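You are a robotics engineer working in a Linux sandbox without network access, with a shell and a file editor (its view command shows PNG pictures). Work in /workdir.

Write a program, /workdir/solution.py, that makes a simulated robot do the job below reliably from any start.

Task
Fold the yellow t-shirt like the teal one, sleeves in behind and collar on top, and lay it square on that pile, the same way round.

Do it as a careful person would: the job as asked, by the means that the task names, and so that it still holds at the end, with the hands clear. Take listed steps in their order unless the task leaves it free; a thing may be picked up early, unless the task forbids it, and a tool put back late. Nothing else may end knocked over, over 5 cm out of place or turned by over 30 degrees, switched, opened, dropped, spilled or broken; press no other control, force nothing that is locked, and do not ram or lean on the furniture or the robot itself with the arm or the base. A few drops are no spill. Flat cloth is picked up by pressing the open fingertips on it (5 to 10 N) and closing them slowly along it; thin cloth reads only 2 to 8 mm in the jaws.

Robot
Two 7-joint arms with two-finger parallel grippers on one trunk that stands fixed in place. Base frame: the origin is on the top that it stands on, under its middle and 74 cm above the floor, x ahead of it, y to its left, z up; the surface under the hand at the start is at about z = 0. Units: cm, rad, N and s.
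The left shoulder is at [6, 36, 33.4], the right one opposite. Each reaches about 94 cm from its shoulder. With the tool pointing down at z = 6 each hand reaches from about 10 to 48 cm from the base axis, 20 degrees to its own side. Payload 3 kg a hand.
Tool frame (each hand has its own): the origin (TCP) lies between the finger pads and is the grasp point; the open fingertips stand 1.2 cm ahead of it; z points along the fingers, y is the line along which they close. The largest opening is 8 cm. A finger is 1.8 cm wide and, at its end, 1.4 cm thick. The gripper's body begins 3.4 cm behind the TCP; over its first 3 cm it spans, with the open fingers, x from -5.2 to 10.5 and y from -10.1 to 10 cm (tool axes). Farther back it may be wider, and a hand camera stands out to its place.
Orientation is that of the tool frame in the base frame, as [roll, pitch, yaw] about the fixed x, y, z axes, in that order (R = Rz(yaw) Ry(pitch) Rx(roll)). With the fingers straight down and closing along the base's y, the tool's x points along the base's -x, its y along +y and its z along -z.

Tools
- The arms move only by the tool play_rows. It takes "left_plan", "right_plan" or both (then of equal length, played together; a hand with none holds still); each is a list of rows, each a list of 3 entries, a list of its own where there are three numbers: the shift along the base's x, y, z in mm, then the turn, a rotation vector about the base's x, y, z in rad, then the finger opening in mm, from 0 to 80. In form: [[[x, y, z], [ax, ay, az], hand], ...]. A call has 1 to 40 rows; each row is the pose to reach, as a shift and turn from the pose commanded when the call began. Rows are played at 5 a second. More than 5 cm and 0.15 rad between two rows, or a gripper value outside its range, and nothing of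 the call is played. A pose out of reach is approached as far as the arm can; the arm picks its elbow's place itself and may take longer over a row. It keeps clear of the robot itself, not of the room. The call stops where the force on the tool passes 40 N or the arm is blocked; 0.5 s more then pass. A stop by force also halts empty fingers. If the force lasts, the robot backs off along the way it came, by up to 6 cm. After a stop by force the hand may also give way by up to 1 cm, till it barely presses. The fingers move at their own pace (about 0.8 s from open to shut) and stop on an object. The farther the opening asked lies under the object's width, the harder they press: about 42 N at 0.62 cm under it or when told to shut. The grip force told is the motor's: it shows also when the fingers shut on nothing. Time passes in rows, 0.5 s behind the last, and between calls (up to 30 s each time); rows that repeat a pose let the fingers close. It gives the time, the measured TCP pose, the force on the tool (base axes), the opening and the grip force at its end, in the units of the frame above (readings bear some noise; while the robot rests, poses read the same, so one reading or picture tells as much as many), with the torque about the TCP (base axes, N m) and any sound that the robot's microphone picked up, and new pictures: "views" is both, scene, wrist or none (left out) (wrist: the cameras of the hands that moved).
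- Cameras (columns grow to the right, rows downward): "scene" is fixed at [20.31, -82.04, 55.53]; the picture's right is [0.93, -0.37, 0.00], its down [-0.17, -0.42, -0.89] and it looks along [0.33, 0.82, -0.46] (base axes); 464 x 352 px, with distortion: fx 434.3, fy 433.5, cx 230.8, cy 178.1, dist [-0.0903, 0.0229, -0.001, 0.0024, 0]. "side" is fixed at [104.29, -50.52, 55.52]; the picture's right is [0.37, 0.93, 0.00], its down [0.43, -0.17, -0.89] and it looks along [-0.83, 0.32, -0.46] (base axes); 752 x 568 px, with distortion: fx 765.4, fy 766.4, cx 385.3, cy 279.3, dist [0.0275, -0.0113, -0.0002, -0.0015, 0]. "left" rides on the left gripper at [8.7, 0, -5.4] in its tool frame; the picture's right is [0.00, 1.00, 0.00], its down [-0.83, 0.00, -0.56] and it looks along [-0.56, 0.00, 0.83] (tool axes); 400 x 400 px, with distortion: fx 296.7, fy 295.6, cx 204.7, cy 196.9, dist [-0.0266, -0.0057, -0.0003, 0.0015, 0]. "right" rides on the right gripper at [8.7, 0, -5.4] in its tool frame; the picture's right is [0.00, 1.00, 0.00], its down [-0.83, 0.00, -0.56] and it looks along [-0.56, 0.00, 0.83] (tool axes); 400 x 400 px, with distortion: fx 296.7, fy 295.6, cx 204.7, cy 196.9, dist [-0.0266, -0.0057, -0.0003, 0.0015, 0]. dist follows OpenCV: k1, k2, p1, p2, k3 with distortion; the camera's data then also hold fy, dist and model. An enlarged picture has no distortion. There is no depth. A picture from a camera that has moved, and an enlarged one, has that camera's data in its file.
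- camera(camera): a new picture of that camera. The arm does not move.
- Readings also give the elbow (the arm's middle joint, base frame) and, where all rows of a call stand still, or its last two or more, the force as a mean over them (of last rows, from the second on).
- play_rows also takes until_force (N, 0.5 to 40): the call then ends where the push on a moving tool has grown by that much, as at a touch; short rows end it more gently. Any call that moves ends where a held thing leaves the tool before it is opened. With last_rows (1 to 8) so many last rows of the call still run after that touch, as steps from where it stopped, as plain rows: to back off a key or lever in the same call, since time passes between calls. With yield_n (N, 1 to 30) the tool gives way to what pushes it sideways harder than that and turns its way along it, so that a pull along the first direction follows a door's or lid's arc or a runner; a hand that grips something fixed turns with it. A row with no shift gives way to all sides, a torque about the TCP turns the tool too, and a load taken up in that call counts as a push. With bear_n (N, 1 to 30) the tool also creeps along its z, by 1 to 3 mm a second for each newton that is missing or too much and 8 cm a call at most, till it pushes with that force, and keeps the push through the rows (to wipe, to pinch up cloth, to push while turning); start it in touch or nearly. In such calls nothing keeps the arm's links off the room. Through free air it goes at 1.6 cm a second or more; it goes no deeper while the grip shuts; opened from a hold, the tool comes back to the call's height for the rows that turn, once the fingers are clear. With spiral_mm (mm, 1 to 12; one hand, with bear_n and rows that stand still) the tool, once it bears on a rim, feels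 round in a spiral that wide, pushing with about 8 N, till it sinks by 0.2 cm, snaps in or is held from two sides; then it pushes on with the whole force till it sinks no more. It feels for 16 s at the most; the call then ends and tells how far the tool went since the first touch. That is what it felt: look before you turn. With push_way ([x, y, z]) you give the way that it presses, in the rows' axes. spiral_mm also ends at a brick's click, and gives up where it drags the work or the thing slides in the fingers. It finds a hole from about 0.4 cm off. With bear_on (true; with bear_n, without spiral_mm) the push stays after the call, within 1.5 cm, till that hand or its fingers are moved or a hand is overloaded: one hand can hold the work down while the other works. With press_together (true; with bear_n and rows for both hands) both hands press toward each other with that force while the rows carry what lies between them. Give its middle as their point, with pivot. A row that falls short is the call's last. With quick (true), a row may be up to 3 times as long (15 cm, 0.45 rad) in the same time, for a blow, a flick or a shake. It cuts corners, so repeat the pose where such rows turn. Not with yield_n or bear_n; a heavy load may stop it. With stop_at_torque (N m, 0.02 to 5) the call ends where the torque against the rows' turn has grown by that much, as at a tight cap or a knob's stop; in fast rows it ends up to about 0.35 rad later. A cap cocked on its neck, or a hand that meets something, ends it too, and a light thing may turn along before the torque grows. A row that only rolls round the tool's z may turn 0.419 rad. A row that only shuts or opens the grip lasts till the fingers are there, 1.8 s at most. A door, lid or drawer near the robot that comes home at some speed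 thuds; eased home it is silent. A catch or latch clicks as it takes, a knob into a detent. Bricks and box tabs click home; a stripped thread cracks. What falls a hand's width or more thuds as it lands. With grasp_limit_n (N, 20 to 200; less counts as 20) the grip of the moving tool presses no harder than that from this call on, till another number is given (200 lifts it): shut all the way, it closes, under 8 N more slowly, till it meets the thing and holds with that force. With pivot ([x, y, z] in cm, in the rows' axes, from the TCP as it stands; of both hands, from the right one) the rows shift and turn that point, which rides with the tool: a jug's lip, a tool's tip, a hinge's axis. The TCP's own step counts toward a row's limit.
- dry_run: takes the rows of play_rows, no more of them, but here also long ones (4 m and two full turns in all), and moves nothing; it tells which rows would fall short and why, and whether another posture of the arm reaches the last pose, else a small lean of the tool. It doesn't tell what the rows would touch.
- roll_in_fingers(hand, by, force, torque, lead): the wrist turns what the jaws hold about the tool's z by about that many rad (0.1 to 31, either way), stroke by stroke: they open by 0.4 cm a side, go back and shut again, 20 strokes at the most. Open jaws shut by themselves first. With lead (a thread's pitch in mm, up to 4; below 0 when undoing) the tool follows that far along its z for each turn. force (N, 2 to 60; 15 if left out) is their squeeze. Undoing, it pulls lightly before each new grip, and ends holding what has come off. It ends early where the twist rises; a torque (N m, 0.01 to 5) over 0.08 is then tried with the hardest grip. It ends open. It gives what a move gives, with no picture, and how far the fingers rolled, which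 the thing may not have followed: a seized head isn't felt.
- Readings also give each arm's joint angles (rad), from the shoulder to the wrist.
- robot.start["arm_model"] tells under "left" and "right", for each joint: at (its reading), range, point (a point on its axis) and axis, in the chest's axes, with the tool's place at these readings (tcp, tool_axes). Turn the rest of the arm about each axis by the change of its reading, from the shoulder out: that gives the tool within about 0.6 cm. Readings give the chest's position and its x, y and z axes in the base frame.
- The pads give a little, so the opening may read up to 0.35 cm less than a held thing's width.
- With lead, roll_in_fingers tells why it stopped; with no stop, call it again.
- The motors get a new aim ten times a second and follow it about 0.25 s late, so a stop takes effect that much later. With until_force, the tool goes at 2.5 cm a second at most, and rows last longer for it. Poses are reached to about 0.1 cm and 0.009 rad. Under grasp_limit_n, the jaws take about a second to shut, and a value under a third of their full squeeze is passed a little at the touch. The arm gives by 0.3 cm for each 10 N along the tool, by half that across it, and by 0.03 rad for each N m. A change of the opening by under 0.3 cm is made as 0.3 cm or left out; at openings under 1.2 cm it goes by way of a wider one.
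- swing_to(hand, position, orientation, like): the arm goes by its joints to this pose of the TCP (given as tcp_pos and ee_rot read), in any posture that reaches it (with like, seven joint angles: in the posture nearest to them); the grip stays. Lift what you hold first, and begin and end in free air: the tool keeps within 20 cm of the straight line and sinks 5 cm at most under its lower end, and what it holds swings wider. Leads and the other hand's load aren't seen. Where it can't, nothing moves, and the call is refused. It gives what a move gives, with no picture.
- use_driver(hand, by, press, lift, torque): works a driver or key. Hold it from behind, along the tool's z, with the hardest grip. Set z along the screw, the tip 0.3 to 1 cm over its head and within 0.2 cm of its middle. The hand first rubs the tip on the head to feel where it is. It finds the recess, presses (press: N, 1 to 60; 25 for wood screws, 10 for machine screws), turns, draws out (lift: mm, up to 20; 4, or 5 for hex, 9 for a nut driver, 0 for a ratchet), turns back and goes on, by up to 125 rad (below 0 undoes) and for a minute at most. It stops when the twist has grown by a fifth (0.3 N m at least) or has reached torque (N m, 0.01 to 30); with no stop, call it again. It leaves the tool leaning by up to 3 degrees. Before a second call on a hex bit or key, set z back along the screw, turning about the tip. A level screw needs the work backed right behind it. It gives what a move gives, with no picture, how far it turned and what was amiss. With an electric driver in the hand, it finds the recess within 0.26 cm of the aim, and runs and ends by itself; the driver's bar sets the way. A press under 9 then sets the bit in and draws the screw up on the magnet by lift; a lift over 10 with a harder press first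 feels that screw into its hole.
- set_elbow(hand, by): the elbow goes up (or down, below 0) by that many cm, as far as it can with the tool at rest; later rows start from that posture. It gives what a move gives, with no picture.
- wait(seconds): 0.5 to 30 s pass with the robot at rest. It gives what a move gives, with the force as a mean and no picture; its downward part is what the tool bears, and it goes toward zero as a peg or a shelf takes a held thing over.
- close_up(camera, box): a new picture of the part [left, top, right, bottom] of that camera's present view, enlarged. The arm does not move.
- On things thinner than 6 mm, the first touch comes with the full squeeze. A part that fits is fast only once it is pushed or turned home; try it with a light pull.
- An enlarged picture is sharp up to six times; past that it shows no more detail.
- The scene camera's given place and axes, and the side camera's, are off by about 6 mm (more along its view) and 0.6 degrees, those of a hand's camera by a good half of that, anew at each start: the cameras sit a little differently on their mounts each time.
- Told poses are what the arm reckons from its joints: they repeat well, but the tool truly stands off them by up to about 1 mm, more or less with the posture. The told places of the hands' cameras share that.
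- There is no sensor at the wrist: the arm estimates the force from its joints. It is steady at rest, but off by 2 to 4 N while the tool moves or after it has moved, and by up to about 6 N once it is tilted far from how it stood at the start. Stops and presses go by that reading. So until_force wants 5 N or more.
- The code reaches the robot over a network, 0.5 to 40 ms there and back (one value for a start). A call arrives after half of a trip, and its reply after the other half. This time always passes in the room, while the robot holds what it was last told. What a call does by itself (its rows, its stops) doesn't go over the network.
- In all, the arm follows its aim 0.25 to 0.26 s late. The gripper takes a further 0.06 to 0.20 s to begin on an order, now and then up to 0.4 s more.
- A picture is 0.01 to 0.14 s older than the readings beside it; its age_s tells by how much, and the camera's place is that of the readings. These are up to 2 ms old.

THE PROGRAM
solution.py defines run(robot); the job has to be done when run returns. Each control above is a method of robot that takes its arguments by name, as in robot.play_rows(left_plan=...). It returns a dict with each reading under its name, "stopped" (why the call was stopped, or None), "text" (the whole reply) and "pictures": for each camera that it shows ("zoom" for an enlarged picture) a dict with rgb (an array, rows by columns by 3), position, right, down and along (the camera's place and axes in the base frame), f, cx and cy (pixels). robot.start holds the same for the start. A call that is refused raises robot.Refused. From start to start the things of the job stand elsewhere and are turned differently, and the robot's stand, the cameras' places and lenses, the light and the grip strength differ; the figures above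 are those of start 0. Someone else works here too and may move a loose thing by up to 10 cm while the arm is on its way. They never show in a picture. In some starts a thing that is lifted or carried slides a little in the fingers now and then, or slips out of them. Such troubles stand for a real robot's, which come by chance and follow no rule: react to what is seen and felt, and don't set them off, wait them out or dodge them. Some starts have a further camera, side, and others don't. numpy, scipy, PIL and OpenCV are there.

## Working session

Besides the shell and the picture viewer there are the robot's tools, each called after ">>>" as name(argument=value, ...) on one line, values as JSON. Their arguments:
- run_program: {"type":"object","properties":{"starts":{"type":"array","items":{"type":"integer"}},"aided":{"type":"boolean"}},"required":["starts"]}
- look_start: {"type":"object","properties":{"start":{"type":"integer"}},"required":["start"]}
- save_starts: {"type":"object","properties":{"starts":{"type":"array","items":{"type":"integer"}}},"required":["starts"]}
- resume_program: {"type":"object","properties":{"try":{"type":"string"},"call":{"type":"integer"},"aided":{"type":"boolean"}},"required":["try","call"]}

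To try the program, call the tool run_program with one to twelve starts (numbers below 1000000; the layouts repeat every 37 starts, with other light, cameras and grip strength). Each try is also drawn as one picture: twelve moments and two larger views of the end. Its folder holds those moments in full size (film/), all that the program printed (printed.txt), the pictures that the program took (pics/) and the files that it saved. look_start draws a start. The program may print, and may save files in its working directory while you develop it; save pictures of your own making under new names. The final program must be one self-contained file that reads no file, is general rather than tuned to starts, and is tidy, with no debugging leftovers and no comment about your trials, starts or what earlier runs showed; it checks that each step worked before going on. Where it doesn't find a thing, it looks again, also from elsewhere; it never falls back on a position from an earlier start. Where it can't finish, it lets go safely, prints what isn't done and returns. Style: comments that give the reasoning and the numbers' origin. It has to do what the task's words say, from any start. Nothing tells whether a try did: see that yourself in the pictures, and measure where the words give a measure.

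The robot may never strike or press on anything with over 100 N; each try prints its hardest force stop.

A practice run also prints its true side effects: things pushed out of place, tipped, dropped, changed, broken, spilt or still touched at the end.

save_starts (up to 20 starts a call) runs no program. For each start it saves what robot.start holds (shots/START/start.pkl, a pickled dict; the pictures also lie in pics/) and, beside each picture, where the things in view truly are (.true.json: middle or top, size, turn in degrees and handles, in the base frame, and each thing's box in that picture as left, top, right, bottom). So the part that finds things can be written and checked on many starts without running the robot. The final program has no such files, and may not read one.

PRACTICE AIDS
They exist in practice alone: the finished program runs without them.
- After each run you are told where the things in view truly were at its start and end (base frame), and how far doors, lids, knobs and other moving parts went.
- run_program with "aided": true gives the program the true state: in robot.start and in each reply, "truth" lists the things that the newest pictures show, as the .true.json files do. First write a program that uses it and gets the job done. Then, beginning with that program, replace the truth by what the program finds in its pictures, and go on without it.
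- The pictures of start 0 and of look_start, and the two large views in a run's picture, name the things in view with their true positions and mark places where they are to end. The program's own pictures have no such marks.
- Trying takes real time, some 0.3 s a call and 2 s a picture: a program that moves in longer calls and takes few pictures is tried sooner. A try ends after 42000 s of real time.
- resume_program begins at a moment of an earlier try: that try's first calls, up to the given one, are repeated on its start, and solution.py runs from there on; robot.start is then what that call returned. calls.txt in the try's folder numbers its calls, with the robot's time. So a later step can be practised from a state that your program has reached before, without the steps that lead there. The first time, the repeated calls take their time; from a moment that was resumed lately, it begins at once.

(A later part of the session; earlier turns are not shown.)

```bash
        side = shape.extent(frame, 0, ys[:7], 1) - 16.5
        cuff = shape.tip(far[0](CUFF), frame.axes[0] + 0.25 * frame.axes[1], 3.5, self.room, self.inset(0.9))
        hem = shape.tip(frame(HEM_CORNER), frame.axes[0] - frame.axes[1], 6, self.room, self.inset(1.0))
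        LOG('half-laid flaw', flaw, 'worst', abs(np.r_[near, bottom, side]).max(), 'near', near.round(1), 'bottom', bottom.round(1), 'far', side.round(1))
        if cuff is None or hem is None or abs(np.r_[near, bottom, side]).max() > 2.0:
            return False
        # Each pinch goes to its mirror image. The fold's roll and the pinch take up cloth, so the mirror lies 1.3 cm
        # (0.8 at the hem) outside the fold line; it gives a little way where the first fold came out wide.
        mirrors = FOLDS[1] + 1.3 - 0.2 * near[-4:].mean(), FOLDS[0] + 0.8 - 0.2 * near[:4].mean()
        tracks = []
        for spot, mirror, end_z in zip((cuff, hem), mirrors, (3.5, 3.0)):
            (x, y), z = frame.local(spot), self.room.spot(spot)[2]
            tracks.append(frame(arc((x, y), (2 * mirror - x - 0.5 * (z - 1.5), y), z, end_z)))
        self.centre, self.heading = frame([0, -21]), frame.angle
        self.fold(shape, tracks, AT_SEAM, 'strip', np.zeros(2))
        return True

    def fold_in_half(self, shape):
        """Fold the hem up to the shoulders, if the strip has its collar in the middle and its edges within 2.5 cm."""
        frame = squared(shape, self.heading)
        frame = Frame(frame([0, shape.extent(frame, 1, [0], 1)[0] + 1.3]), frame.angle)
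        flaw, collar = fit(shape, COLLAR, frame)
        ys = np.arange(-40, -5, 3)
        edges = np.array([way * shape.extent(frame, 0, ys, way) for way in (1, -1)])
        bottom = shape.extent(frame, 1, (1, -1) * (edges[:, 0] - 1.8), -1)
        LOG('strip collar', flaw, frame.local(collar.origin), wrap(collar.angle - frame.angle), 'edges', edges.round(1), 'bottom', bottom)
        if (flaw > 0.4 or abs(frame.local(collar.origin)[0]) > 2
                or abs(edges - fold_line(ys)).max() > 2.5 or abs(bottom + 43).max() > 4):
            return False
        # The hem is let go 8 cm short of the top, and the fingers sweep on to brush its curl flat. That leaves it hidden
        # behind the shoulders, and the packet as long as the pile.
        tracks = []
        for way, edge, y in zip((1, -1), edges[:, 0], bottom + self.inset(1.1)):
            track = arc((way * (edge - self.inset(0.8)), y), (way * (edges[:, 0].mean() - 0.8), -50.3 - y), 1.5, 4.2)
            tracks.append(frame(track + np.outer([0, 1, 1, 1, 0.6], [way * SPREAD, 0, 0])))
        self.centre = frame([0, -11])
        self.fold(shape, tracks, AT_STRIP, 'packet', 3.5 * frame.axes[1])
        return True

    def packet_grips(self, shape, frame, size):
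        """The pinches at the two ends of the packet's fold, their x on the pile, and how much hangs from them."""
        y = shape.extent(frame, 1, [-6, 6], -1).mean() + self.inset(1.6)
        xs = np.array([shape.extent(frame, 0, [y + 1], way)[0] - way * self.inset(1.3) for way in (1, -1)])
        grips = pair(corner_hand(self.room), *(self.room.spot(frame([x, y])) for x in xs))
        return grips, -xs - np.sign(xs) * SPREAD / 2, size[1] / 2 - y

    def transfer(self, shape):
        """Lay the packet on the pile, if it has about the right size, is face down, and is not on the pile already.

        The pile is first brought within reach of both hands, if need be, and measured afresh.
        """
        frame, size = measure_packet(shape, self.heading)
        if abs(size - [2 * FOLDS[1], 21]).max() > 3.5 or shape.printed > 1.5 or self.room.off_pile(frame.origin) < 5:
            return False
        grips, xs, hang = self.packet_grips(shape, frame, size)
        dock = best_dock(self.room, shape.outline, grips, 9)[1]
        if self.tried['docking'] < (1 if dock is self.room.pile else 2):
            self.tried['docking'] += 1
            self.move_bare_pile(dock)
            return True
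        plan = self.carry_plan(grips, dict.fromkeys(HANDS, AT_PACKET), landing(self.room, xs, hang), 0, None, CARRY_TWIST_COST)
        stops, _ = self.take(shape, [plan])
        LOG('TRANSFER')
        self.stage, self.centre, self.heading = 'landed', self.room.pile.origin, self.room.pile.angle
        self.carry_and_lay(stops, speeds=(17, 14, 10))  # Slower than the other lays, so that the layers do not swing apart.
        return True

    def check_landing(self, shape):
        """Accept a neat packet that is face up; while there is plenty of time, only with a margin for measuring error."""
        pile = self.room.pile
        limit = 0.92 if self.arms.reading['time_s'] < LAST_FRESH_START / 2 else 1
        if untidiness(shape, pile) > limit or not face_up(shape, Frame(pile([0, PILE_HALF[1]]), pile.angle)):
            return False
        packet = measure_packet(shape, pile.angle)[0]  # It now hides the pile, which is followed by its seat under it.
        self.stage, self.seat = 'home', Frame(packet.local(pile.origin), pile.angle - packet.angle)
        return self.bring_home(shape)

    def bring_home(self, shape):
        """Push the pile back to within 2.5 cm of its place, half of what is allowed, and see that the packet is unspoilt.

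        The limit is wider than for the landing, since the pile's own place is no longer seen.
        """
        packet = measure_packet(shape, self.room.pile.angle)[0]
        self.room.pile = Frame(packet(self.seat.origin), packet.angle + self.seat.angle)
        LOG('HOME', self.home.local(self.room.pile.origin), np.degrees(wrap(self.room.pile.angle - self.home.angle)), untidiness(shape, self.room.pile))
        if length(self.room.pile.origin - self.home.origin) < 2.5:
            self.stage = 'done' if untidiness(shape, self.room.pile) < 1.25 else 'open'
        else:
            self.push_pile(self.home, loaded=True)
            self.centre = self.room.pile.origin
        return True

    # Going on, and giving up

    def late(self):
        return self.arms.reading['time_s'] > LAST_FRESH_START

    def put_down(self):
        """Lower what is held to just above the pile's height, over the place that it was meant for, and let go."""
        for hand in list(self.holding):
            self.arms.move({hand: np.r_[self.centre, PILE_TOP + 4, self.arms.now(hand)[3:]]})
        self.release(list(self.holding))

    def recover(self):
        """Free the hands after a setback. Cloth that hangs high or beyond the table is never just dropped.

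        One hand keeps it, and goes straight on to shake it out; if that has failed before, it puts it down.
        """
        self.holding = {h for h in self.holding if self.arms.width(h) > EMPTY}
        aloft = [h for h in self.holding if self.arms.now(h)[2] > 16 or self.room.inside_edge(self.arms.now(h)[:2]) < 0]
        keeper = max(aloft, key=lambda h: self.room.free(self.arms.now(h)[:2]), default=None)
        self.release([h for h in HANDS if h != keeper and (self.arms.grip[h] < 50 or self.arms.now(h)[2] < 12)])
        if keeper and not self.late() and not self.tried['held']:
            self.tried['held'] += 1
            now = self.arms.now(keeper)
            self.shake_out(None, now[:3], now[3], 'held')
        self.put_down()

    def step(self, shape):
        """Do the stage's step, or else repeat the one before it (a slip may have undone it), or else open the shirt anew."""
        steps = dict(side=[self.fold_far_side], strip=[self.fold_in_half, self.fold_far_side],
                     packet=[self.transfer, self.fold_in_half], landed=[self.check_landing, self.transfer],
                     home=[self.bring_home], open=[])
        self.tried[self.stage, len(self.lays)] += 1
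        if self.tried[self.stage, len(self.lays)] < 7 and any(step(shape) for step in steps[self.stage]):
            return
        if self.stage == 'home':
            raise Lost('the shirt is on the pile, but pushing that back to its place failed')
        if self.late() and ('side' in self.lays or not self.lays):
            raise Lost('the shirt is not folded neatly on the pile, and there is no time to begin again')
        self.stage = 'open'
        if length(self.room.pile.origin - self.waiting.origin) > 9 and self.tried['clearing'] < 2:  # Still at its dock.
            self.tried['clearing'] += 1
            self.push_pile(self.waiting, loaded=True)
        else:
            self.open_out(shape)

    def work(self):
        shape = self.survey()
        for _ in range(MOST_STEPS):
            if self.arms.reading['time_s'] > TIME_LIMIT:
                break
            try:
                if shape is None:
                    self.recover()
                elif not self.room.docks:
                    self.make_room(shape)
                    if self.waiting is self.home:  # Nothing has moved, so the shape still holds.
                        continue
                else:
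                    self.step(shape)
                if self.stage == 'done':
                    return
                shape = self.see_shirt()
            except self.setbacks as why:
                LOG('SETBACK', why, '' if isinstance(why, Setback) else 'FAILED ' + __import__('traceback').format_exc()[-900:])
                self.tried[self.stage, len(self.lays)] += isinstance(why, NoWay)  # That is less likely to mend by itself.
                shape = None
        raise Lost('time ran out before the shirt lay folded on the pile')

    def tidy_up(self):
        """Put down what is held and leave the pile where it was found. Tells whether that worked."""
        self.tried['held'] += 1
        for _ in range(4):
            try:
                self.recover()
                if length(self.room.pile.origin - self.home.origin) < 3:
                    return True
                self.push_pile(self.home, loaded=True)
            except self.setbacks:
                continue
        return False

    def run(self):
        try:
            self.work()
            LOG('END done')
        except Lost as why:
            print('Not done:', why)
            LOG('END lost', why)
            if self.room and not self.tidy_up():
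                print('Not done: the pile is not back in its place')
E
cat > dev/z_run.py <<'E'


def run(robot):
    Job(robot).run()
E
cat >> dev/log.py <<'E'
E
python - <<'E'
p='/workdir/dev/x17.py'; s=open(p).read()
s=s.replace("class Done(Exception):","""def _picture(self, camera):
    LOG.last = self.robot.camera(camera=camera)
    return LOG.last['pictures'][camera]


Arms.picture = _picture


class Done(Exception):""")
open(p,'w').write(s)
E
cat > final.py <<'E'
"""Builds the final solution.py from dev/: no log module, no LOG lines."""
import re,sys
src=''.join(open(f'/workdir/dev/{f}.py').read() for f in ('a_core','b_arms','c_plan','d_shirt','e_see','f_moves','g_job','z_run'))
src=''.join(l for l in src.splitlines(True) if not re.match(r'\s*LOG[.(]',l))
assert 'LOG' not in src and 'FORCE' not in src
compile(src,'solution.py','exec')
open(sys.argv[1] if len(sys.argv)>1 else '/workdir/solution.py','w').write(src)
print(src.count('\n'),'lines; longest',max(map(len,src.splitlines())))
E
python final.py tmp/final_try.py; awk 'length>130' tmp/final_try.py | cut -c1-170; python -m pyflakes tmp/final_try.py 2>&1 | head; cat dev/air.py | head -80
```

```text
1970 lines; longest 137
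        lays = dict(cone=cone_lays(hand), wide=wide_lays(hand, room), side=side_lays(hand, room)).get(kind, end_lays(hand, room, kind))
        found = [site for lay in lays for degrees in range(0, 360, 10) for site in rough_sites(room, lay, np.radians(degrees), spots)]
        outer, seam, inner = (cv2.remap(light, *project(pic, shape.raised(frame(NECKLINE + shifts + d * normal))), cv2.INTER_LINEAR)
        options = [Option(grips, {OTHER[holder]: AT_SEAM}, site.lay.tracks, site, 0) for site in sites(self.room, 'wide', sleeve_hand)]
                      key=lambda grip: self.shakes[1:][-3:].count(grip[2]) + (not self.lays and length(self.let_go - grip[0]).min() < 7))
python3.13: No module named pyflakes


# ---- practice only: a virtual shirt, to test the arms' motions without waking the cloth ----
import sys
def _stack():
    fr=sys._getframe(1); names={}
    while fr: names.setdefault(fr.f_code.co_name,fr.f_locals); fr=fr.f_back
    return names
class Virtual:
    poly=None; red=None; n=0; job=None
def _pic(arms,h):
    p=arms.now(h); M=attitude(p).as_matrix(); room=Virtual.job.room
    c=dict(position=p[:3]+M@[8.7,0,-5.4],right=M@[0,1,0],down=M@[-.829,0,-.56],along=M@[-.56,0,.829],f=296.7,cx=200,cy=200)
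    v,u=np.indices((400,400)); d=c['along']+((u-c['cx'])/c['f'])[...,None]*c['right']+((v-c['cy'])/c['f'])[...,None]*c['down']
    im=np.zeros((400,400,3),np.uint8); im[:]=(90,120,95)
    def fill(poly,z,col,where=None):
        Q=(c['position']+d*((z-c['position'][2])/np.minimum(d[...,2:],-1e-3)))[...,:2]
        m=np.zeros((1000,1000),np.uint8); cv2.fillPoly(m,[np.int32(np.round((np.array(poly)+90)*5*8))],1,shift=3)
        q=((Q+90)*5).astype(np.float32); hit=cv2.remap(m,q[...,0],q[...,1],cv2.INTER_NEAREST)>0
        if where: hit&=where(Q)
        im[hit]=col
    fill(room.pile(PILE_OUTLINE),3.8,(40,120,125))
    for poly,col in ((Virtual.poly,(190,160,50)),(Virtual.red,(200,40,30))):
        if poly is not None:
            fill(poly,0.6,col,lambda Q:room.off_pile(Q)>-0.5); fill(poly,4.7,col,lambda Q:room.off_pile(Q)<1)
    return dict(c,rgb=im)
_picture,_release,_width,_survey=Arms.picture,Worker.release,Arms.width,Job.survey
def picture(self,camera):
    if Virtual.poly is None: return _picture(self,camera)
    LOG.last={}; names=_stack()
    if 'shake_out' in names and 'watch' in names:
        Virtual.poly,Virtual.red=names['shake_out']['frame']([(-5,0),(5,2),(4,30),(-4,30)]),None
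    return _pic(self,camera)
def release(self,hands,onward=None):
    _release(self,hands,onward); names=_stack(); H=HALF_OUTLINE; V=Virtual
    if 'recover' in names or 'put_down' in names or V.poly is None: return
    red=[(-3,-12),(3,-12),(3,-18),(-3,-18)]; V.red=None
    if 'shake_out' in names:
        site=names['shake_out']['site']; f=site.frame; V.n+=1; short=site.lay.pinches[0,1]+12.9; V.up=START%2==0
        if START%3==0 and V.n==1: V.poly=f([(-16,-30+short),(16,-30+short),(16,-14),(23,1),(-23,1),(-16,-14)])
        else:
            pts=np.r_[H[6:0:-1],H[:10]*[-1,1]]-[4,-27]; pts=np.c_[pts@[0.785,0.62],short-pts@[-0.62,0.785]]
            V.poly=f(np.r_[[(24.5,1),(24.5,-3)],pts[1:],[(-24.5,-1),(-24.5,1)]])
            if V.up: V.red=f([(3,-10),(7,-10),(7,-6),(3,-6)])
    elif 'lay_by_end' in names:
        l=names['lay_by_end']; F=l['site'].frame; V.up=True; V.poly=F(mirrored(H))
        if V.up: V.red=F(red)
    elif 'lay_on_side' in names:
        F=self.berth; V.poly=F(np.r_[H*[-1,1],[(FOLDS[0],-43),(FOLDS[1],-2)],H[4::-1]]); V.up=False
        if V.up: V.red=F(red)
    elif 'fold_far_side' in names:
        V.poly=names['fold_far_side']['frame'](mirrored(np.r_[H[:5],[(FOLDS[1],-2),(FOLDS[0],-43)]]))
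    elif 'fold_in_half' in names:
        f=names['fold_in_half']['frame']; V.poly=Frame(f([0,-10.6]),f.angle)(PILE_OUTLINE*0.93)
    elif 'transfer' in names: V.poly=self.room.pile(PILE_OUTLINE); V.red=self.room.pile(np.array(red)+[0,12])
def survey(self):
    if Virtual.poly is not None: return Shape(self.look(self.centre),self.centre,0.5)
    shape=_survey(self); Virtual.job=self
    if hasattr(self.arms.robot,'mock'): Virtual.poly=shape.outline; return shape
    c=shape.points.mean(0); h=min(HANDS,key=lambda h:length(c-BASE[h])); room=self.room
    self.swing({OTHER[h]:PARKED[OTHER[h]][0]}); yaw=middle_yaw(h,c)
    self.arms.swing(h,pose(c,20,yaw)); self.arms.move({h:pose(c,6,yaw,grip=80)},{h:pose(c,2.5,yaw,grip=80),'speed':8},{h:pose(c,2.5,yaw)})
    k=np.argmin(room.edges-c@room.ways.T+100*((room.ways@(c-BASE[h]))<0)+100*(room.ways@(room.pile.origin-c)>15)); out=c+room.ways[k]*(room.edges[k]-c@room.ways[k]+20)
    self.arms.move({h:pose(c,30,yaw)},{h:pose(out,30,yaw)},{h:pose(out,30,yaw,grip=80)}); self.arms.reading=self.arms.robot.wait(seconds=1)
    LOG('DROPPED'); Virtual.poly=shape.outline
    return shape
_push=Worker.push_pile
def push_pile(self,goal,loaded):
    _push(self,goal,loaded)
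    if loaded: Virtual.poly=self.room.pile(PILE_OUTLINE); Virtual.red=None
Worker.push_pile=push_pile
Arms.picture,Worker.release,Job.survey=picture,release,survey
Arms.width=lambda self,h:max(_width(self,h),0.3)
Shape.change=lambda *a:0
Log.shot=lambda *a:None
```

```bash
cd /workdir; ls; ls dev; wc -l dev/*.py; cat build.sh; cat final.py; cat tmp/mock.py | head -150
```

```text
build.sh
dev
dev_x10
dev_x13
dev_x14
dev_x16
dev_x17
dev_x17b
dev_x19
dev_x20
dev_x21
dev_x5
dev_x6
dev_x7
dev_x9
final.py
log.txt
pics
runs
shots
solution.py
start0
tmp
a_core.py
air.py
b_arms.py
base0.py
c_plan.py
d_shirt.py
dry.py
e_see.py
f_moves.py
g_job.py
log.py
x10.py
x11.py
x12.py
x13.py
x14.py
x15.py
x16.py
x17.py
x2.py
x3.py
x4.py
x5.py
x6.py
x7.py
x7a.py
x8.py
x9.py
z_run.py
   169 dev/a_core.py
    75 dev/air.py
   155 dev/b_arms.py
    46 dev/base0.py
   225 dev/c_plan.py
   397 dev/d_shirt.py
    26 dev/dry.py
   282 dev/e_see.py
   301 dev/f_moves.py
   480 dev/g_job.py
    28 dev/log.py
    66 dev/x10.py
    19 dev/x11.py
    32 dev/x12.py
    90 dev/x13.py
    53 dev/x14.py
    43 dev/x15.py
    39 dev/x16.py
    47 dev/x17.py
    62 dev/x2.py
    27 dev/x3.py
   209 dev/x4.py
   189 dev/x5.py
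   334 dev/x6.py
    18 dev/x7.py
    40 dev/x7a.py
    43 dev/x8.py
    20 dev/x9.py
     4 dev/z_run.py
  3519 total
#!/bin/sh
cd /workdir; cat dev/a_core.py dev/log.py dev/b_arms.py dev/c_plan.py dev/d_shirt.py dev/e_see.py dev/f_moves.py dev/g_job.py > solution.py
for f in "$@"; do cat dev/$f.py >> solution.py; done
"""Builds the final solution.py from dev/: no log module, no LOG lines."""
import re,sys
src=''.join(open(f'/workdir/dev/{f}.py').read() for f in ('a_core','b_arms','c_plan','d_shirt','e_see','f_moves','g_job','z_run'))
src=''.join(l for l in src.splitlines(True) if not re.match(r'\s*LOG[.(]',l))
assert 'LOG' not in src and 'FORCE' not in src
compile(src,'solution.py','exec')
open(sys.argv[1] if len(sys.argv)>1 else '/workdir/solution.py','w').write(src)
print(src.count('\n'),'lines; longest',max(map(len,src.splitlines())))
import sys,os,pickle,time,numpy as np,cv2
from scipy.spatial.transform import Rotation as R
sys.path.insert(0,'/workdir')
L=pickle.load(open('/workdir/tmp/layouts.pkl','rb')); L[25].update(ways=L[26]['ways'],edges=L[26]['edges'])
class Refused(Exception): pass
class Mock:
    Refused=Refused; mock=True
    def __init__(s,n,sol):
        s.sol=sol; d=pickle.load(open(f'/workdir/shots/{n%37}/start.pkl','rb')); s.l=L[n%37]; s.t=0
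        s.e=s.l['edges'].copy()
        if n%37==21: s.e[2]=5
        elif s.l['pile'][1]<0: s.e[1]=120-s.e[3]
        else: s.e[2]=120-s.e[0]
        s.p={h:np.array(d[h+'_tcp_pos']) for h in('left','right')}; s.r={h:R.from_euler('xyz',d[h+'_ee_rot']) for h in s.p}; s.w={h:8.0 for h in s.p}
        s.poly=np.array(s.l['heap']['corners'])[:,:2]; s.start=d
    def pic(s,h):
        M=s.r[h].as_matrix(); c=dict(position=s.p[h]+M@[8.7,0,-5.4],right=M@[0,1,0],down=M@[-.829,0,-.56],along=M@[-.56,0,.829],f=296.7,cx=200,cy=200)
        v,u=np.indices((400,400)); d=c['along']+((u-c['cx'])/c['f'])[...,None]*c['right']+((v-c['cy'])/c['f'])[...,None]*c['down']
        P=(c['position']+d*(-c['position'][2]/np.minimum(d[...,2:],-1e-3)))[...,:2]
        im=np.zeros((400,400,3),np.uint8); im[:]=(120,100,80); im[(P@s.l['ways'].T<s.e).all(-1)]=(90,120,95)
        def fill(poly,z,col):
            Q=(c['position']+d*((z-c['position'][2])/np.minimum(d[...,2:],-1e-3)))[...,:2]
            m=np.zeros((1600,1600),np.uint8); cv2.fillPoly(m,[np.int32(np.round((np.array(poly)+80)*10))],1)
            q=((Q+80)*10).astype(np.float32); im[cv2.remap(m,q[...,0],q[...,1],cv2.INTER_NEAREST)>0]=col
        fill(s.sol.Frame(s.l['pile'],s.l['collar'])(s.sol.PILE_OUTLINE),4,(40,120,125)); fill(s.poly,0.3,(190,160,50))
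        return dict(c,rgb=im)
    def reply(s,cams=()):
        o=dict(time_s=s.t,stopped=None,text='',pictures={h:s.pic(h) for h in cams})
        for h in s.p: o.update({h+'_tcp_pos':s.p[h].round(2).tolist(),h+'_ee_rot':s.r[h].as_euler('xyz').tolist(),h+'_width':s.w[h],h+'_force':[0,0,0],h+'_elbow':[0,0,0]})
        return o
    def dry_run(s,**k):
        assert all(len(v)<=40 for v in k.values()); return dict(text='every row is in reach')
    def camera(s,camera): return s.reply([camera])
    def wait(s,seconds): s.t+=seconds; return s.reply()
    def swing_to(s,hand,position,orientation,like): s.p[hand]=np.array(position); s.r[hand]=R.from_euler('xyz',orientation); s.t+=2; return s.reply()
    def play_rows(s,views=None,**k):
        hs=[h for h in s.p if h+'_plan' in k]
        for h in hs:
            rows=k[h+'_plan']; assert 1<=len(rows)<=40
            last=(np.zeros(3),R.identity())
            for a,b,g in rows:
                a=np.array(a)/10; b=R.from_rotvec(b); assert 0<=g<=80
                assert np.linalg.norm(a-last[0])<=5 and (b*last[1].inv()).magnitude()<=0.15,('row',a-last[0],(b*last[1].inv()).magnitude())
                last=(a,b)
            s.p[h]=s.p[h]+a; s.r[h]=b*s.r[h]; s.w[h]=max(g/10,0.4)
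            if 'bear_n' in k: s.p[h][2]-=0.3
        s.t+=len(rows)*0.2+0.5+(2.5 if 'bear_n' in k else 0)
        return s.reply(hs if views in('wrist','both') else ())
def go(n):
    d=f'/workdir/tmp/mock/x_start{n}'; os.makedirs(d,exist_ok=True); os.chdir(d)
    if os.path.exists('log.txt'): os.remove('log.txt')
    sys.modules.pop('solution',None); import solution
    m=Mock(n,solution); t=time.time(); solution.run(m); print(n,'sim',round(m.t),'cpu',round(time.time()-t,1))
if __name__=='__main__':
    for n in sys.argv[1:]: go(int(n))
```

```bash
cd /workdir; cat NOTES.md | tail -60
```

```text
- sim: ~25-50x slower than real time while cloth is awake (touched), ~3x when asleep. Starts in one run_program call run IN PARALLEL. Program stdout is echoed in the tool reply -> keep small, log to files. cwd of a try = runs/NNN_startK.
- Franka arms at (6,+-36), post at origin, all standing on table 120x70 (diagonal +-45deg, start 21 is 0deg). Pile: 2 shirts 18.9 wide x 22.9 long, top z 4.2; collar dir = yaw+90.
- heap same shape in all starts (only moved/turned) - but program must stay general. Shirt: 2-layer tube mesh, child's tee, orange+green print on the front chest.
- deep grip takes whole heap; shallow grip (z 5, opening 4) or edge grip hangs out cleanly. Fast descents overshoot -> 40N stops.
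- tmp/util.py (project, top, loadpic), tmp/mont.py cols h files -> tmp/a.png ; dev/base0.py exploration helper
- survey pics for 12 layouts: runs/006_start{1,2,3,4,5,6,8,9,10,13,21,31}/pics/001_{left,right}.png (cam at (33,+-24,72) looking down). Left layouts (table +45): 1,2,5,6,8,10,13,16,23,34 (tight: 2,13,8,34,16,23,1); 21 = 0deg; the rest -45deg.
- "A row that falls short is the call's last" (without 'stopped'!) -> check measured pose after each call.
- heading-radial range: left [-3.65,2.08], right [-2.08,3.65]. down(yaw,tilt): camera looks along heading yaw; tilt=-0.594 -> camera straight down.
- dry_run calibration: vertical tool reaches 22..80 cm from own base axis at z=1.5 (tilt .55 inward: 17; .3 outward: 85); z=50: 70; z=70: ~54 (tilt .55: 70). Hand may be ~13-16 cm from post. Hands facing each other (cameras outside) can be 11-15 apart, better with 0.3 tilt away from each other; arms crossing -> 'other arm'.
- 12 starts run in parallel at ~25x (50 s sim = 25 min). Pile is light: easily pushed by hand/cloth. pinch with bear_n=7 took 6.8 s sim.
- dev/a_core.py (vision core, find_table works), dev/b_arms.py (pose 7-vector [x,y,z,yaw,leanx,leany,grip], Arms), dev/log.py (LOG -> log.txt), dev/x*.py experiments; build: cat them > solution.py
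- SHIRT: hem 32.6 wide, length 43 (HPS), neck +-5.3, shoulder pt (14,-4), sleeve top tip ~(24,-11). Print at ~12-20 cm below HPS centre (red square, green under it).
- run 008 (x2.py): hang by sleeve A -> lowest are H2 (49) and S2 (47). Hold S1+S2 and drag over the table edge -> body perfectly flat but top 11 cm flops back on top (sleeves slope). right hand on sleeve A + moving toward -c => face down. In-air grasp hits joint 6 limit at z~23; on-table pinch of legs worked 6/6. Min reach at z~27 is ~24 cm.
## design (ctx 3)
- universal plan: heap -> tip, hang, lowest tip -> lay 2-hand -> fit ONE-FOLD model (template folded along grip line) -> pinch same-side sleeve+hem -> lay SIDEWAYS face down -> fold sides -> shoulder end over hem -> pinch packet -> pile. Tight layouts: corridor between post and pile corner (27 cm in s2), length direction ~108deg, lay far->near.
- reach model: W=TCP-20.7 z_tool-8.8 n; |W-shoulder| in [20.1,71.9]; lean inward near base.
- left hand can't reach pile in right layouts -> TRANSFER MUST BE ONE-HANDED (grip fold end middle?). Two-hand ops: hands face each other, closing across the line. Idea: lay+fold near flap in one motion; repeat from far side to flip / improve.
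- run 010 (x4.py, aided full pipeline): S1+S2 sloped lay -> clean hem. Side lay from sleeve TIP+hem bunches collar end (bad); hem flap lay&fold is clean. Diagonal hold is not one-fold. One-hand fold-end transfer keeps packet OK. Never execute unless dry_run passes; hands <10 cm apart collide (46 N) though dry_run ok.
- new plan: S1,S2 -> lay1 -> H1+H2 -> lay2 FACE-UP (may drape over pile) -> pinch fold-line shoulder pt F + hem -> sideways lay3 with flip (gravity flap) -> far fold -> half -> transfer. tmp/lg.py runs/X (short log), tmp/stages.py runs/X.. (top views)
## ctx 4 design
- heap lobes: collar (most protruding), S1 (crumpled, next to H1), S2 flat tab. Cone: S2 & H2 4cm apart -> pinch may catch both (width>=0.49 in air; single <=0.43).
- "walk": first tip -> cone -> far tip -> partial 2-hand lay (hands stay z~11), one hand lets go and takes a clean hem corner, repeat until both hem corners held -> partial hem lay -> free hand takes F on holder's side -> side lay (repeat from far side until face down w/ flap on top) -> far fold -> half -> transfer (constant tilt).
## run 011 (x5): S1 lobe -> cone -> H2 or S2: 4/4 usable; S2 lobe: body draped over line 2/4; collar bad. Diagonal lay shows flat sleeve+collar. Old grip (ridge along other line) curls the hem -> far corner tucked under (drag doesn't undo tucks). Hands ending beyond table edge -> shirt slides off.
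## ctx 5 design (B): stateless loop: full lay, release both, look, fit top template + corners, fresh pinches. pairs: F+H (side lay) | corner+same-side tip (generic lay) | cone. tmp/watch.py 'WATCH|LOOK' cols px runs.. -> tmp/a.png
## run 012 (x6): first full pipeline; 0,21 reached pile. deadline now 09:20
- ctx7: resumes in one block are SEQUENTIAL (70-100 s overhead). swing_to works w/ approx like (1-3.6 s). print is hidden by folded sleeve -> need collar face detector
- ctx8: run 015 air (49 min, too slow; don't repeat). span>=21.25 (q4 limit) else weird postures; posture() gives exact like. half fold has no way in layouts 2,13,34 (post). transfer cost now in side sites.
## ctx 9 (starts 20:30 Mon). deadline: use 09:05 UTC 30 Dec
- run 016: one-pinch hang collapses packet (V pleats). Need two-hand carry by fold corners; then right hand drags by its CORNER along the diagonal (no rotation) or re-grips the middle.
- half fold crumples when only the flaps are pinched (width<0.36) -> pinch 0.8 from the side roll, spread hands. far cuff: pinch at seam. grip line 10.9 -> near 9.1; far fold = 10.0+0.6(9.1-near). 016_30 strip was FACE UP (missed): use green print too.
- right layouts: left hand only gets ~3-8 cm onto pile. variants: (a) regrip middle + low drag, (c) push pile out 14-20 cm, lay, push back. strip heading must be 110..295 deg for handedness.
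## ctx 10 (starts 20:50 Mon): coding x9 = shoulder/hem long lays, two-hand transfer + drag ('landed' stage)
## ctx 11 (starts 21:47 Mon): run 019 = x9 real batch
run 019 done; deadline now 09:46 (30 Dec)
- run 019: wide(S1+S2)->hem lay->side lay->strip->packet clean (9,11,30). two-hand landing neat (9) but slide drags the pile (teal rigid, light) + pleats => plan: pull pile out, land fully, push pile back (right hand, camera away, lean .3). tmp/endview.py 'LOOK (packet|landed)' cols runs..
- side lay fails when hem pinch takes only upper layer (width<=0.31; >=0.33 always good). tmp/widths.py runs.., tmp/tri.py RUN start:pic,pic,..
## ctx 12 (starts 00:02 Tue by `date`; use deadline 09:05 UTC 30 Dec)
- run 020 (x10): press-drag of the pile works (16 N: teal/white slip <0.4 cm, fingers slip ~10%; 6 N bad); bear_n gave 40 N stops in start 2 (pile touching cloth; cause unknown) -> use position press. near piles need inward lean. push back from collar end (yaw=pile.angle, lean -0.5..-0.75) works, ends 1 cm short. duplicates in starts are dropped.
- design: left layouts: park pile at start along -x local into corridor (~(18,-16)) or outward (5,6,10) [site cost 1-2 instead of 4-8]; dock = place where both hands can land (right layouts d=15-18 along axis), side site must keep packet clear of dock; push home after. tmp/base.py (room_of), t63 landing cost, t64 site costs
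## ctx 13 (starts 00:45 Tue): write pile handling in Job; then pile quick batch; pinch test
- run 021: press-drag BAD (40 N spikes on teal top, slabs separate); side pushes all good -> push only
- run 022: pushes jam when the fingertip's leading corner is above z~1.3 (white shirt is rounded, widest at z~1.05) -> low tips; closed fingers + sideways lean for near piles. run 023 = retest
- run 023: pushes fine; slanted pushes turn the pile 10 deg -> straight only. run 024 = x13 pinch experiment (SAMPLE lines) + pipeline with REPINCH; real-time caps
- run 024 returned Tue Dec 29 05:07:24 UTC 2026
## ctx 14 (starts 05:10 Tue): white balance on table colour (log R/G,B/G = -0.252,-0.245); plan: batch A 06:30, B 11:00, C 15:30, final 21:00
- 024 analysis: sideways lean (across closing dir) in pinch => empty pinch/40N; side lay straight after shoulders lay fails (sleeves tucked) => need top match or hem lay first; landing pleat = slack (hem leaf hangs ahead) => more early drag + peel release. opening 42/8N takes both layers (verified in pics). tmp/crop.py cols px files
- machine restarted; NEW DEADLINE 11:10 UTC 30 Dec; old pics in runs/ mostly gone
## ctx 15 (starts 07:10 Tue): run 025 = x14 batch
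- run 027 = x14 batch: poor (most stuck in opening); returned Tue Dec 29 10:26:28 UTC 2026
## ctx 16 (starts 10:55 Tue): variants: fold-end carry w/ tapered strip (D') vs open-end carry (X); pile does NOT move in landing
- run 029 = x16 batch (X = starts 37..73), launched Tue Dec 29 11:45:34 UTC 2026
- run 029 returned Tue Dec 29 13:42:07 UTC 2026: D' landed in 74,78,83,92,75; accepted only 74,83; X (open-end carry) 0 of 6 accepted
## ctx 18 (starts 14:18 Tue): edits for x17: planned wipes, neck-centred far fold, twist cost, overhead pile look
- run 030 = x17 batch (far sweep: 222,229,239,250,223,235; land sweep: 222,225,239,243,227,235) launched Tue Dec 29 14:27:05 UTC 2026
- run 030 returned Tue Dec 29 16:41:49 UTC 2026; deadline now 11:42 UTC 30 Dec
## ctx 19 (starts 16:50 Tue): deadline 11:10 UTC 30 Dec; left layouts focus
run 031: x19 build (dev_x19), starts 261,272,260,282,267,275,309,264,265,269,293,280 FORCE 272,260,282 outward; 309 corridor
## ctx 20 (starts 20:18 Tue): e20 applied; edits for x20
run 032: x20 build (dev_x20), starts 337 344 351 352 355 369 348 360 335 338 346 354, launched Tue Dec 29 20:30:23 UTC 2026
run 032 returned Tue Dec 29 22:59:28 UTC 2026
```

```bash
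cd /workdir; cat dev/x17.py dev/air.py dev/z_run.py dev/log.py; ./build.sh x17 air; (OMP_NUM_THREADS=1 timeout 550 python tmp/mock.py 0 1 2 5 > tmp/m1.txt 2>&1 &) ; OMP_NUM_THREADS=1 timeout 550 python tmp/mock.py 11 18 21 13; cat tmp/m1.txt
```

```text
def _picture(self, camera):
    LOG.last = self.robot.camera(camera=camera)
    return LOG.last['pictures'][camera]


Arms.picture = _picture


class Done(Exception):
    pass


class Test(Job):
    def see_shirt(self):
        shape = Job.see_shirt(self)
        if time.time() - LOG.t0 > CAP - dict(open=1500, side=900, strip=600, packet=300).get(self.stage, -600):
            raise Done
        return shape

    def close_ups(self):
        for camera in ('scene', 'side'):
            try:
                pic = self.arms.robot.camera(camera=camera)['pictures'][camera]
                u, v = project(pic, np.append(self.room.pile.origin, 4.0))
                r = pic['f'] * 19 / length(np.append(self.room.pile.origin, 4.0) - pic['position'])
                rows, cols = pic['rgb'].shape[:2]
                self.arms.robot.close_up(camera=camera, box=[int(max(u - r, 0)), int(max(v - 0.75 * r, 0)), int(min(u + r, cols)), int(min(v + 0.75 * r, rows))])
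            except Exception as e:
                LOG('no', camera, str(e)[:50])

    def check_landing(self, shape):
        self.close_ups()
        return Job.check_landing(self, shape)


def run(robot):
    global CAP
    CAP = 135 * 60
    try:
        Test(robot).run()
    except Done:
        LOG('END capped')
    except Exception:
        import traceback
        LOG('FAILED', traceback.format_exc()[-900:])


# ---- practice only: a virtual shirt, to test the arms' motions without waking the cloth ----
import sys
def _stack():
    fr=sys._getframe(1); names={}
    while fr: names.setdefault(fr.f_code.co_name,fr.f_locals); fr=fr.f_back
    return names
class Virtual:
    poly=None; red=None; n=0; job=None
def _pic(arms,h):
    p=arms.now(h); M=attitude(p).as_matrix(); room=Virtual.job.room
    c=dict(position=p[:3]+M@[8.7,0,-5.4],right=M@[0,1,0],down=M@[-.829,0,-.56],along=M@[-.56,0,.829],f=296.7,cx=200,cy=200)
    v,u=np.indices((400,400)); d=c['along']+((u-c['cx'])/c['f'])[...,None]*c['right']+((v-c['cy'])/c['f'])[...,None]*c['down']
    im=np.zeros((400,400,3),np.uint8); im[:]=(90,120,95)
    def fill(poly,z,col,where=None):
        Q=(c['position']+d*((z-c['position'][2])/np.minimum(d[...,2:],-1e-3)))[...,:2]
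        m=np.zeros((1000,1000),np.uint8); cv2.fillPoly(m,[np.int32(np.round((np.array(poly)+90)*5*8))],1,shift=3)
        q=((Q+90)*5).astype(np.float32); hit=cv2.remap(m,q[...,0],q[...,1],cv2.INTER_NEAREST)>0
        if where: hit&=where(Q)
        im[hit]=col
    fill(room.pile(PILE_OUTLINE),3.8,(40,120,125))
    for poly,col in ((Virtual.poly,(190,160,50)),(Virtual.red,(200,40,30))):
        if poly is not None:
            fill(poly,0.6,col,lambda Q:room.off_pile(Q)>-0.5); fill(poly,4.7,col,lambda Q:room.off_pile(Q)<1)
    return dict(c,rgb=im)
_picture,_release,_width,_survey=Arms.picture,Worker.release,Arms.width,Job.survey
def picture(self,camera):
    if Virtual.poly is None: return _picture(self,camera)
    LOG.last={}; names=_stack()
    if 'shake_out' in names and 'watch' in names:
        Virtual.poly,Virtual.red=names['shake_out']['frame']([(-5,0),(5,2),(4,30),(-4,30)]),None
    return _pic(self,camera)
def release(self,hands,onward=None):
    _release(self,hands,onward); names=_stack(); H=HALF_OUTLINE; V=Virtual
    if 'recover' in names or 'put_down' in names or V.poly is None: return
    red=[(-3,-12),(3,-12),(3,-18),(-3,-18)]; V.red=None
    if 'shake_out' in names:
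        site=names['shake_out']['site']; f=site.frame; V.n+=1; short=site.lay.pinches[0,1]+12.9; V.up=START%2==0
        if START%3==0 and V.n==1: V.poly=f([(-16,-30+short),(16,-30+short),(16,-14),(23,1),(-23,1),(-16,-14)])
        else:
            pts=np.r_[H[6:0:-1],H[:10]*[-1,1]]-[4,-27]; pts=np.c_[pts@[0.785,0.62],short-pts@[-0.62,0.785]]
            V.poly=f(np.r_[[(24.5,1),(24.5,-3)],pts[1:],[(-24.5,-1),(-24.5,1)]])
            if V.up: V.red=f([(3,-10),(7,-10),(7,-6),(3,-6)])
    elif 'lay_by_end' in names:
        l=names['lay_by_end']; F=l['site'].frame; V.up=True; V.poly=F(mirrored(H))
        if V.up: V.red=F(red)
    elif 'lay_on_side' in names:
        F=self.berth; V.poly=F(np.r_[H*[-1,1],[(FOLDS[0],-43),(FOLDS[1],-2)],H[4::-1]]); V.up=False
        if V.up: V.red=F(red)
    elif 'fold_far_side' in names:
        V.poly=names['fold_far_side']['frame'](mirrored(np.r_[H[:5],[(FOLDS[1],-2),(FOLDS[0],-43)]]))
    elif 'fold_in_half' in names:
        f=names['fold_in_half']['frame']; V.poly=Frame(f([0,-10.6]),f.angle)(PILE_OUTLINE*0.93)
    elif 'transfer' in names: V.poly=self.room.pile(PILE_OUTLINE); V.red=self.room.pile(np.array(red)+[0,12])
def survey(self):
    if Virtual.poly is not None: return Shape(self.look(self.centre),self.centre,0.5)
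    shape=_survey(self); Virtual.job=self
    if hasattr(self.arms.robot,'mock'): Virtual.poly=shape.outline; return shape
    c=shape.points.mean(0); h=min(HANDS,key=lambda h:length(c-BASE[h])); room=self.room
    self.swing({OTHER[h]:PARKED[OTHER[h]][0]}); yaw=middle_yaw(h,c)
    self.arms.swing(h,pose(c,20,yaw)); self.arms.move({h:pose(c,6,yaw,grip=80)},{h:pose(c,2.5,yaw,grip=80),'speed':8},{h:pose(c,2.5,yaw)})
    k=np.argmin(room.edges-c@room.ways.T+100*((room.ways@(c-BASE[h]))<0)+100*(room.ways@(room.pile.origin-c)>15)); out=c+room.ways[k]*(room.edges[k]-c@room.ways[k]+20)
    self.arms.move({h:pose(c,30,yaw)},{h:pose(out,30,yaw)},{h:pose(out,30,yaw,grip=80)}); self.arms.reading=self.arms.robot.wait(seconds=1)
    LOG('DROPPED'); Virtual.poly=shape.outline
    return shape
_push=Worker.push_pile
def push_pile(self,goal,loaded):
    _push(self,goal,loaded)
    if loaded: Virtual.poly=self.room.pile(PILE_OUTLINE); Virtual.red=None
Worker.push_pile=push_pile
Arms.picture,Worker.release,Job.survey=picture,release,survey
Arms.width=lambda self,h:max(_width(self,h),0.3)
Shape.change=lambda *a:0
Log.shot=lambda *a:None


def run(robot):
    Job(robot).run()


import os, time, json
class Log:
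    def __init__(s): s.f=open('log.txt','a'); s.t0=time.time(); s.n=0
    def __call__(s,*a): print(*[np.round(x,2).tolist() if isinstance(x,(np.ndarray,float,np.floating)) else x for x in a],file=s.f,flush=True)
    def call(s,arms,last,count,opt):
        l=arms.reading; s.n+=1
        o=[f"m{s.n} t={l['time_s']:.1f} real={time.time()-s.t0:.0f} rows={count}"]
        for h,p in last.items():
            e=length(arms.now(h)[:3]-p[:3])
            o.append(f"{h[0]}:{np.round(arms.now(h)[:6],1).tolist()} F{l[h+'_force']} w{l[h+'_width']}"+(f' ERR{e:.1f}' if e>0.6 else '')+f" e{length(links(h,arms.now(h))[0][ELBOW]-l[h+'_elbow']):.0f} q{np.round(l.get(h+'_joint angles',[0]),1).tolist()}".replace(', ',','))
        s(*o,opt or '', l['stopped'] or '')
        for line in l['text'].split('\n'):
            if line and not any(line.startswith(k) for k in ('time_s','left_','right_','chest','left joints','right joints','stopped','stops so far')): s('     |',line[:300])
    def truth(s,rep,tag=''):
        s(tag,'PICS',sorted(f[:3] for f in os.listdir('pics'))[-1] if os.path.isdir('pics') else '')
        for t in rep.get('truth',[]):
            if 'yellow' in t['name']: s(tag,'TRUTH',t['own_corners'],'neck',t['neck'],'open',t['lies_open'],'top',t['top_z'],'corners',t['corners'])
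            elif 'teal' in t['name'] or 'white' in t['name']: s(tag,'TEAL' if 'teal' in t['name'] else 'TEALW',t['centre'],t.get('yaw'))
    def shot(s,arms,tag,*cameras):
        for c in cameras:
            try: rep=arms.robot.camera(camera=c)
            except arms.robot.Refused: pass
        s.truth(rep,tag)
LOG=Log()
START=int(os.getcwd().split('start')[-1].split('_')[0]) if 'start' in os.getcwd() else -1
FORCE={}
11 sim 191 cpu 33.5
18 sim 189 cpu 35.3
21 sim 172 cpu 35.5
13 sim 215 cpu 68.4
```

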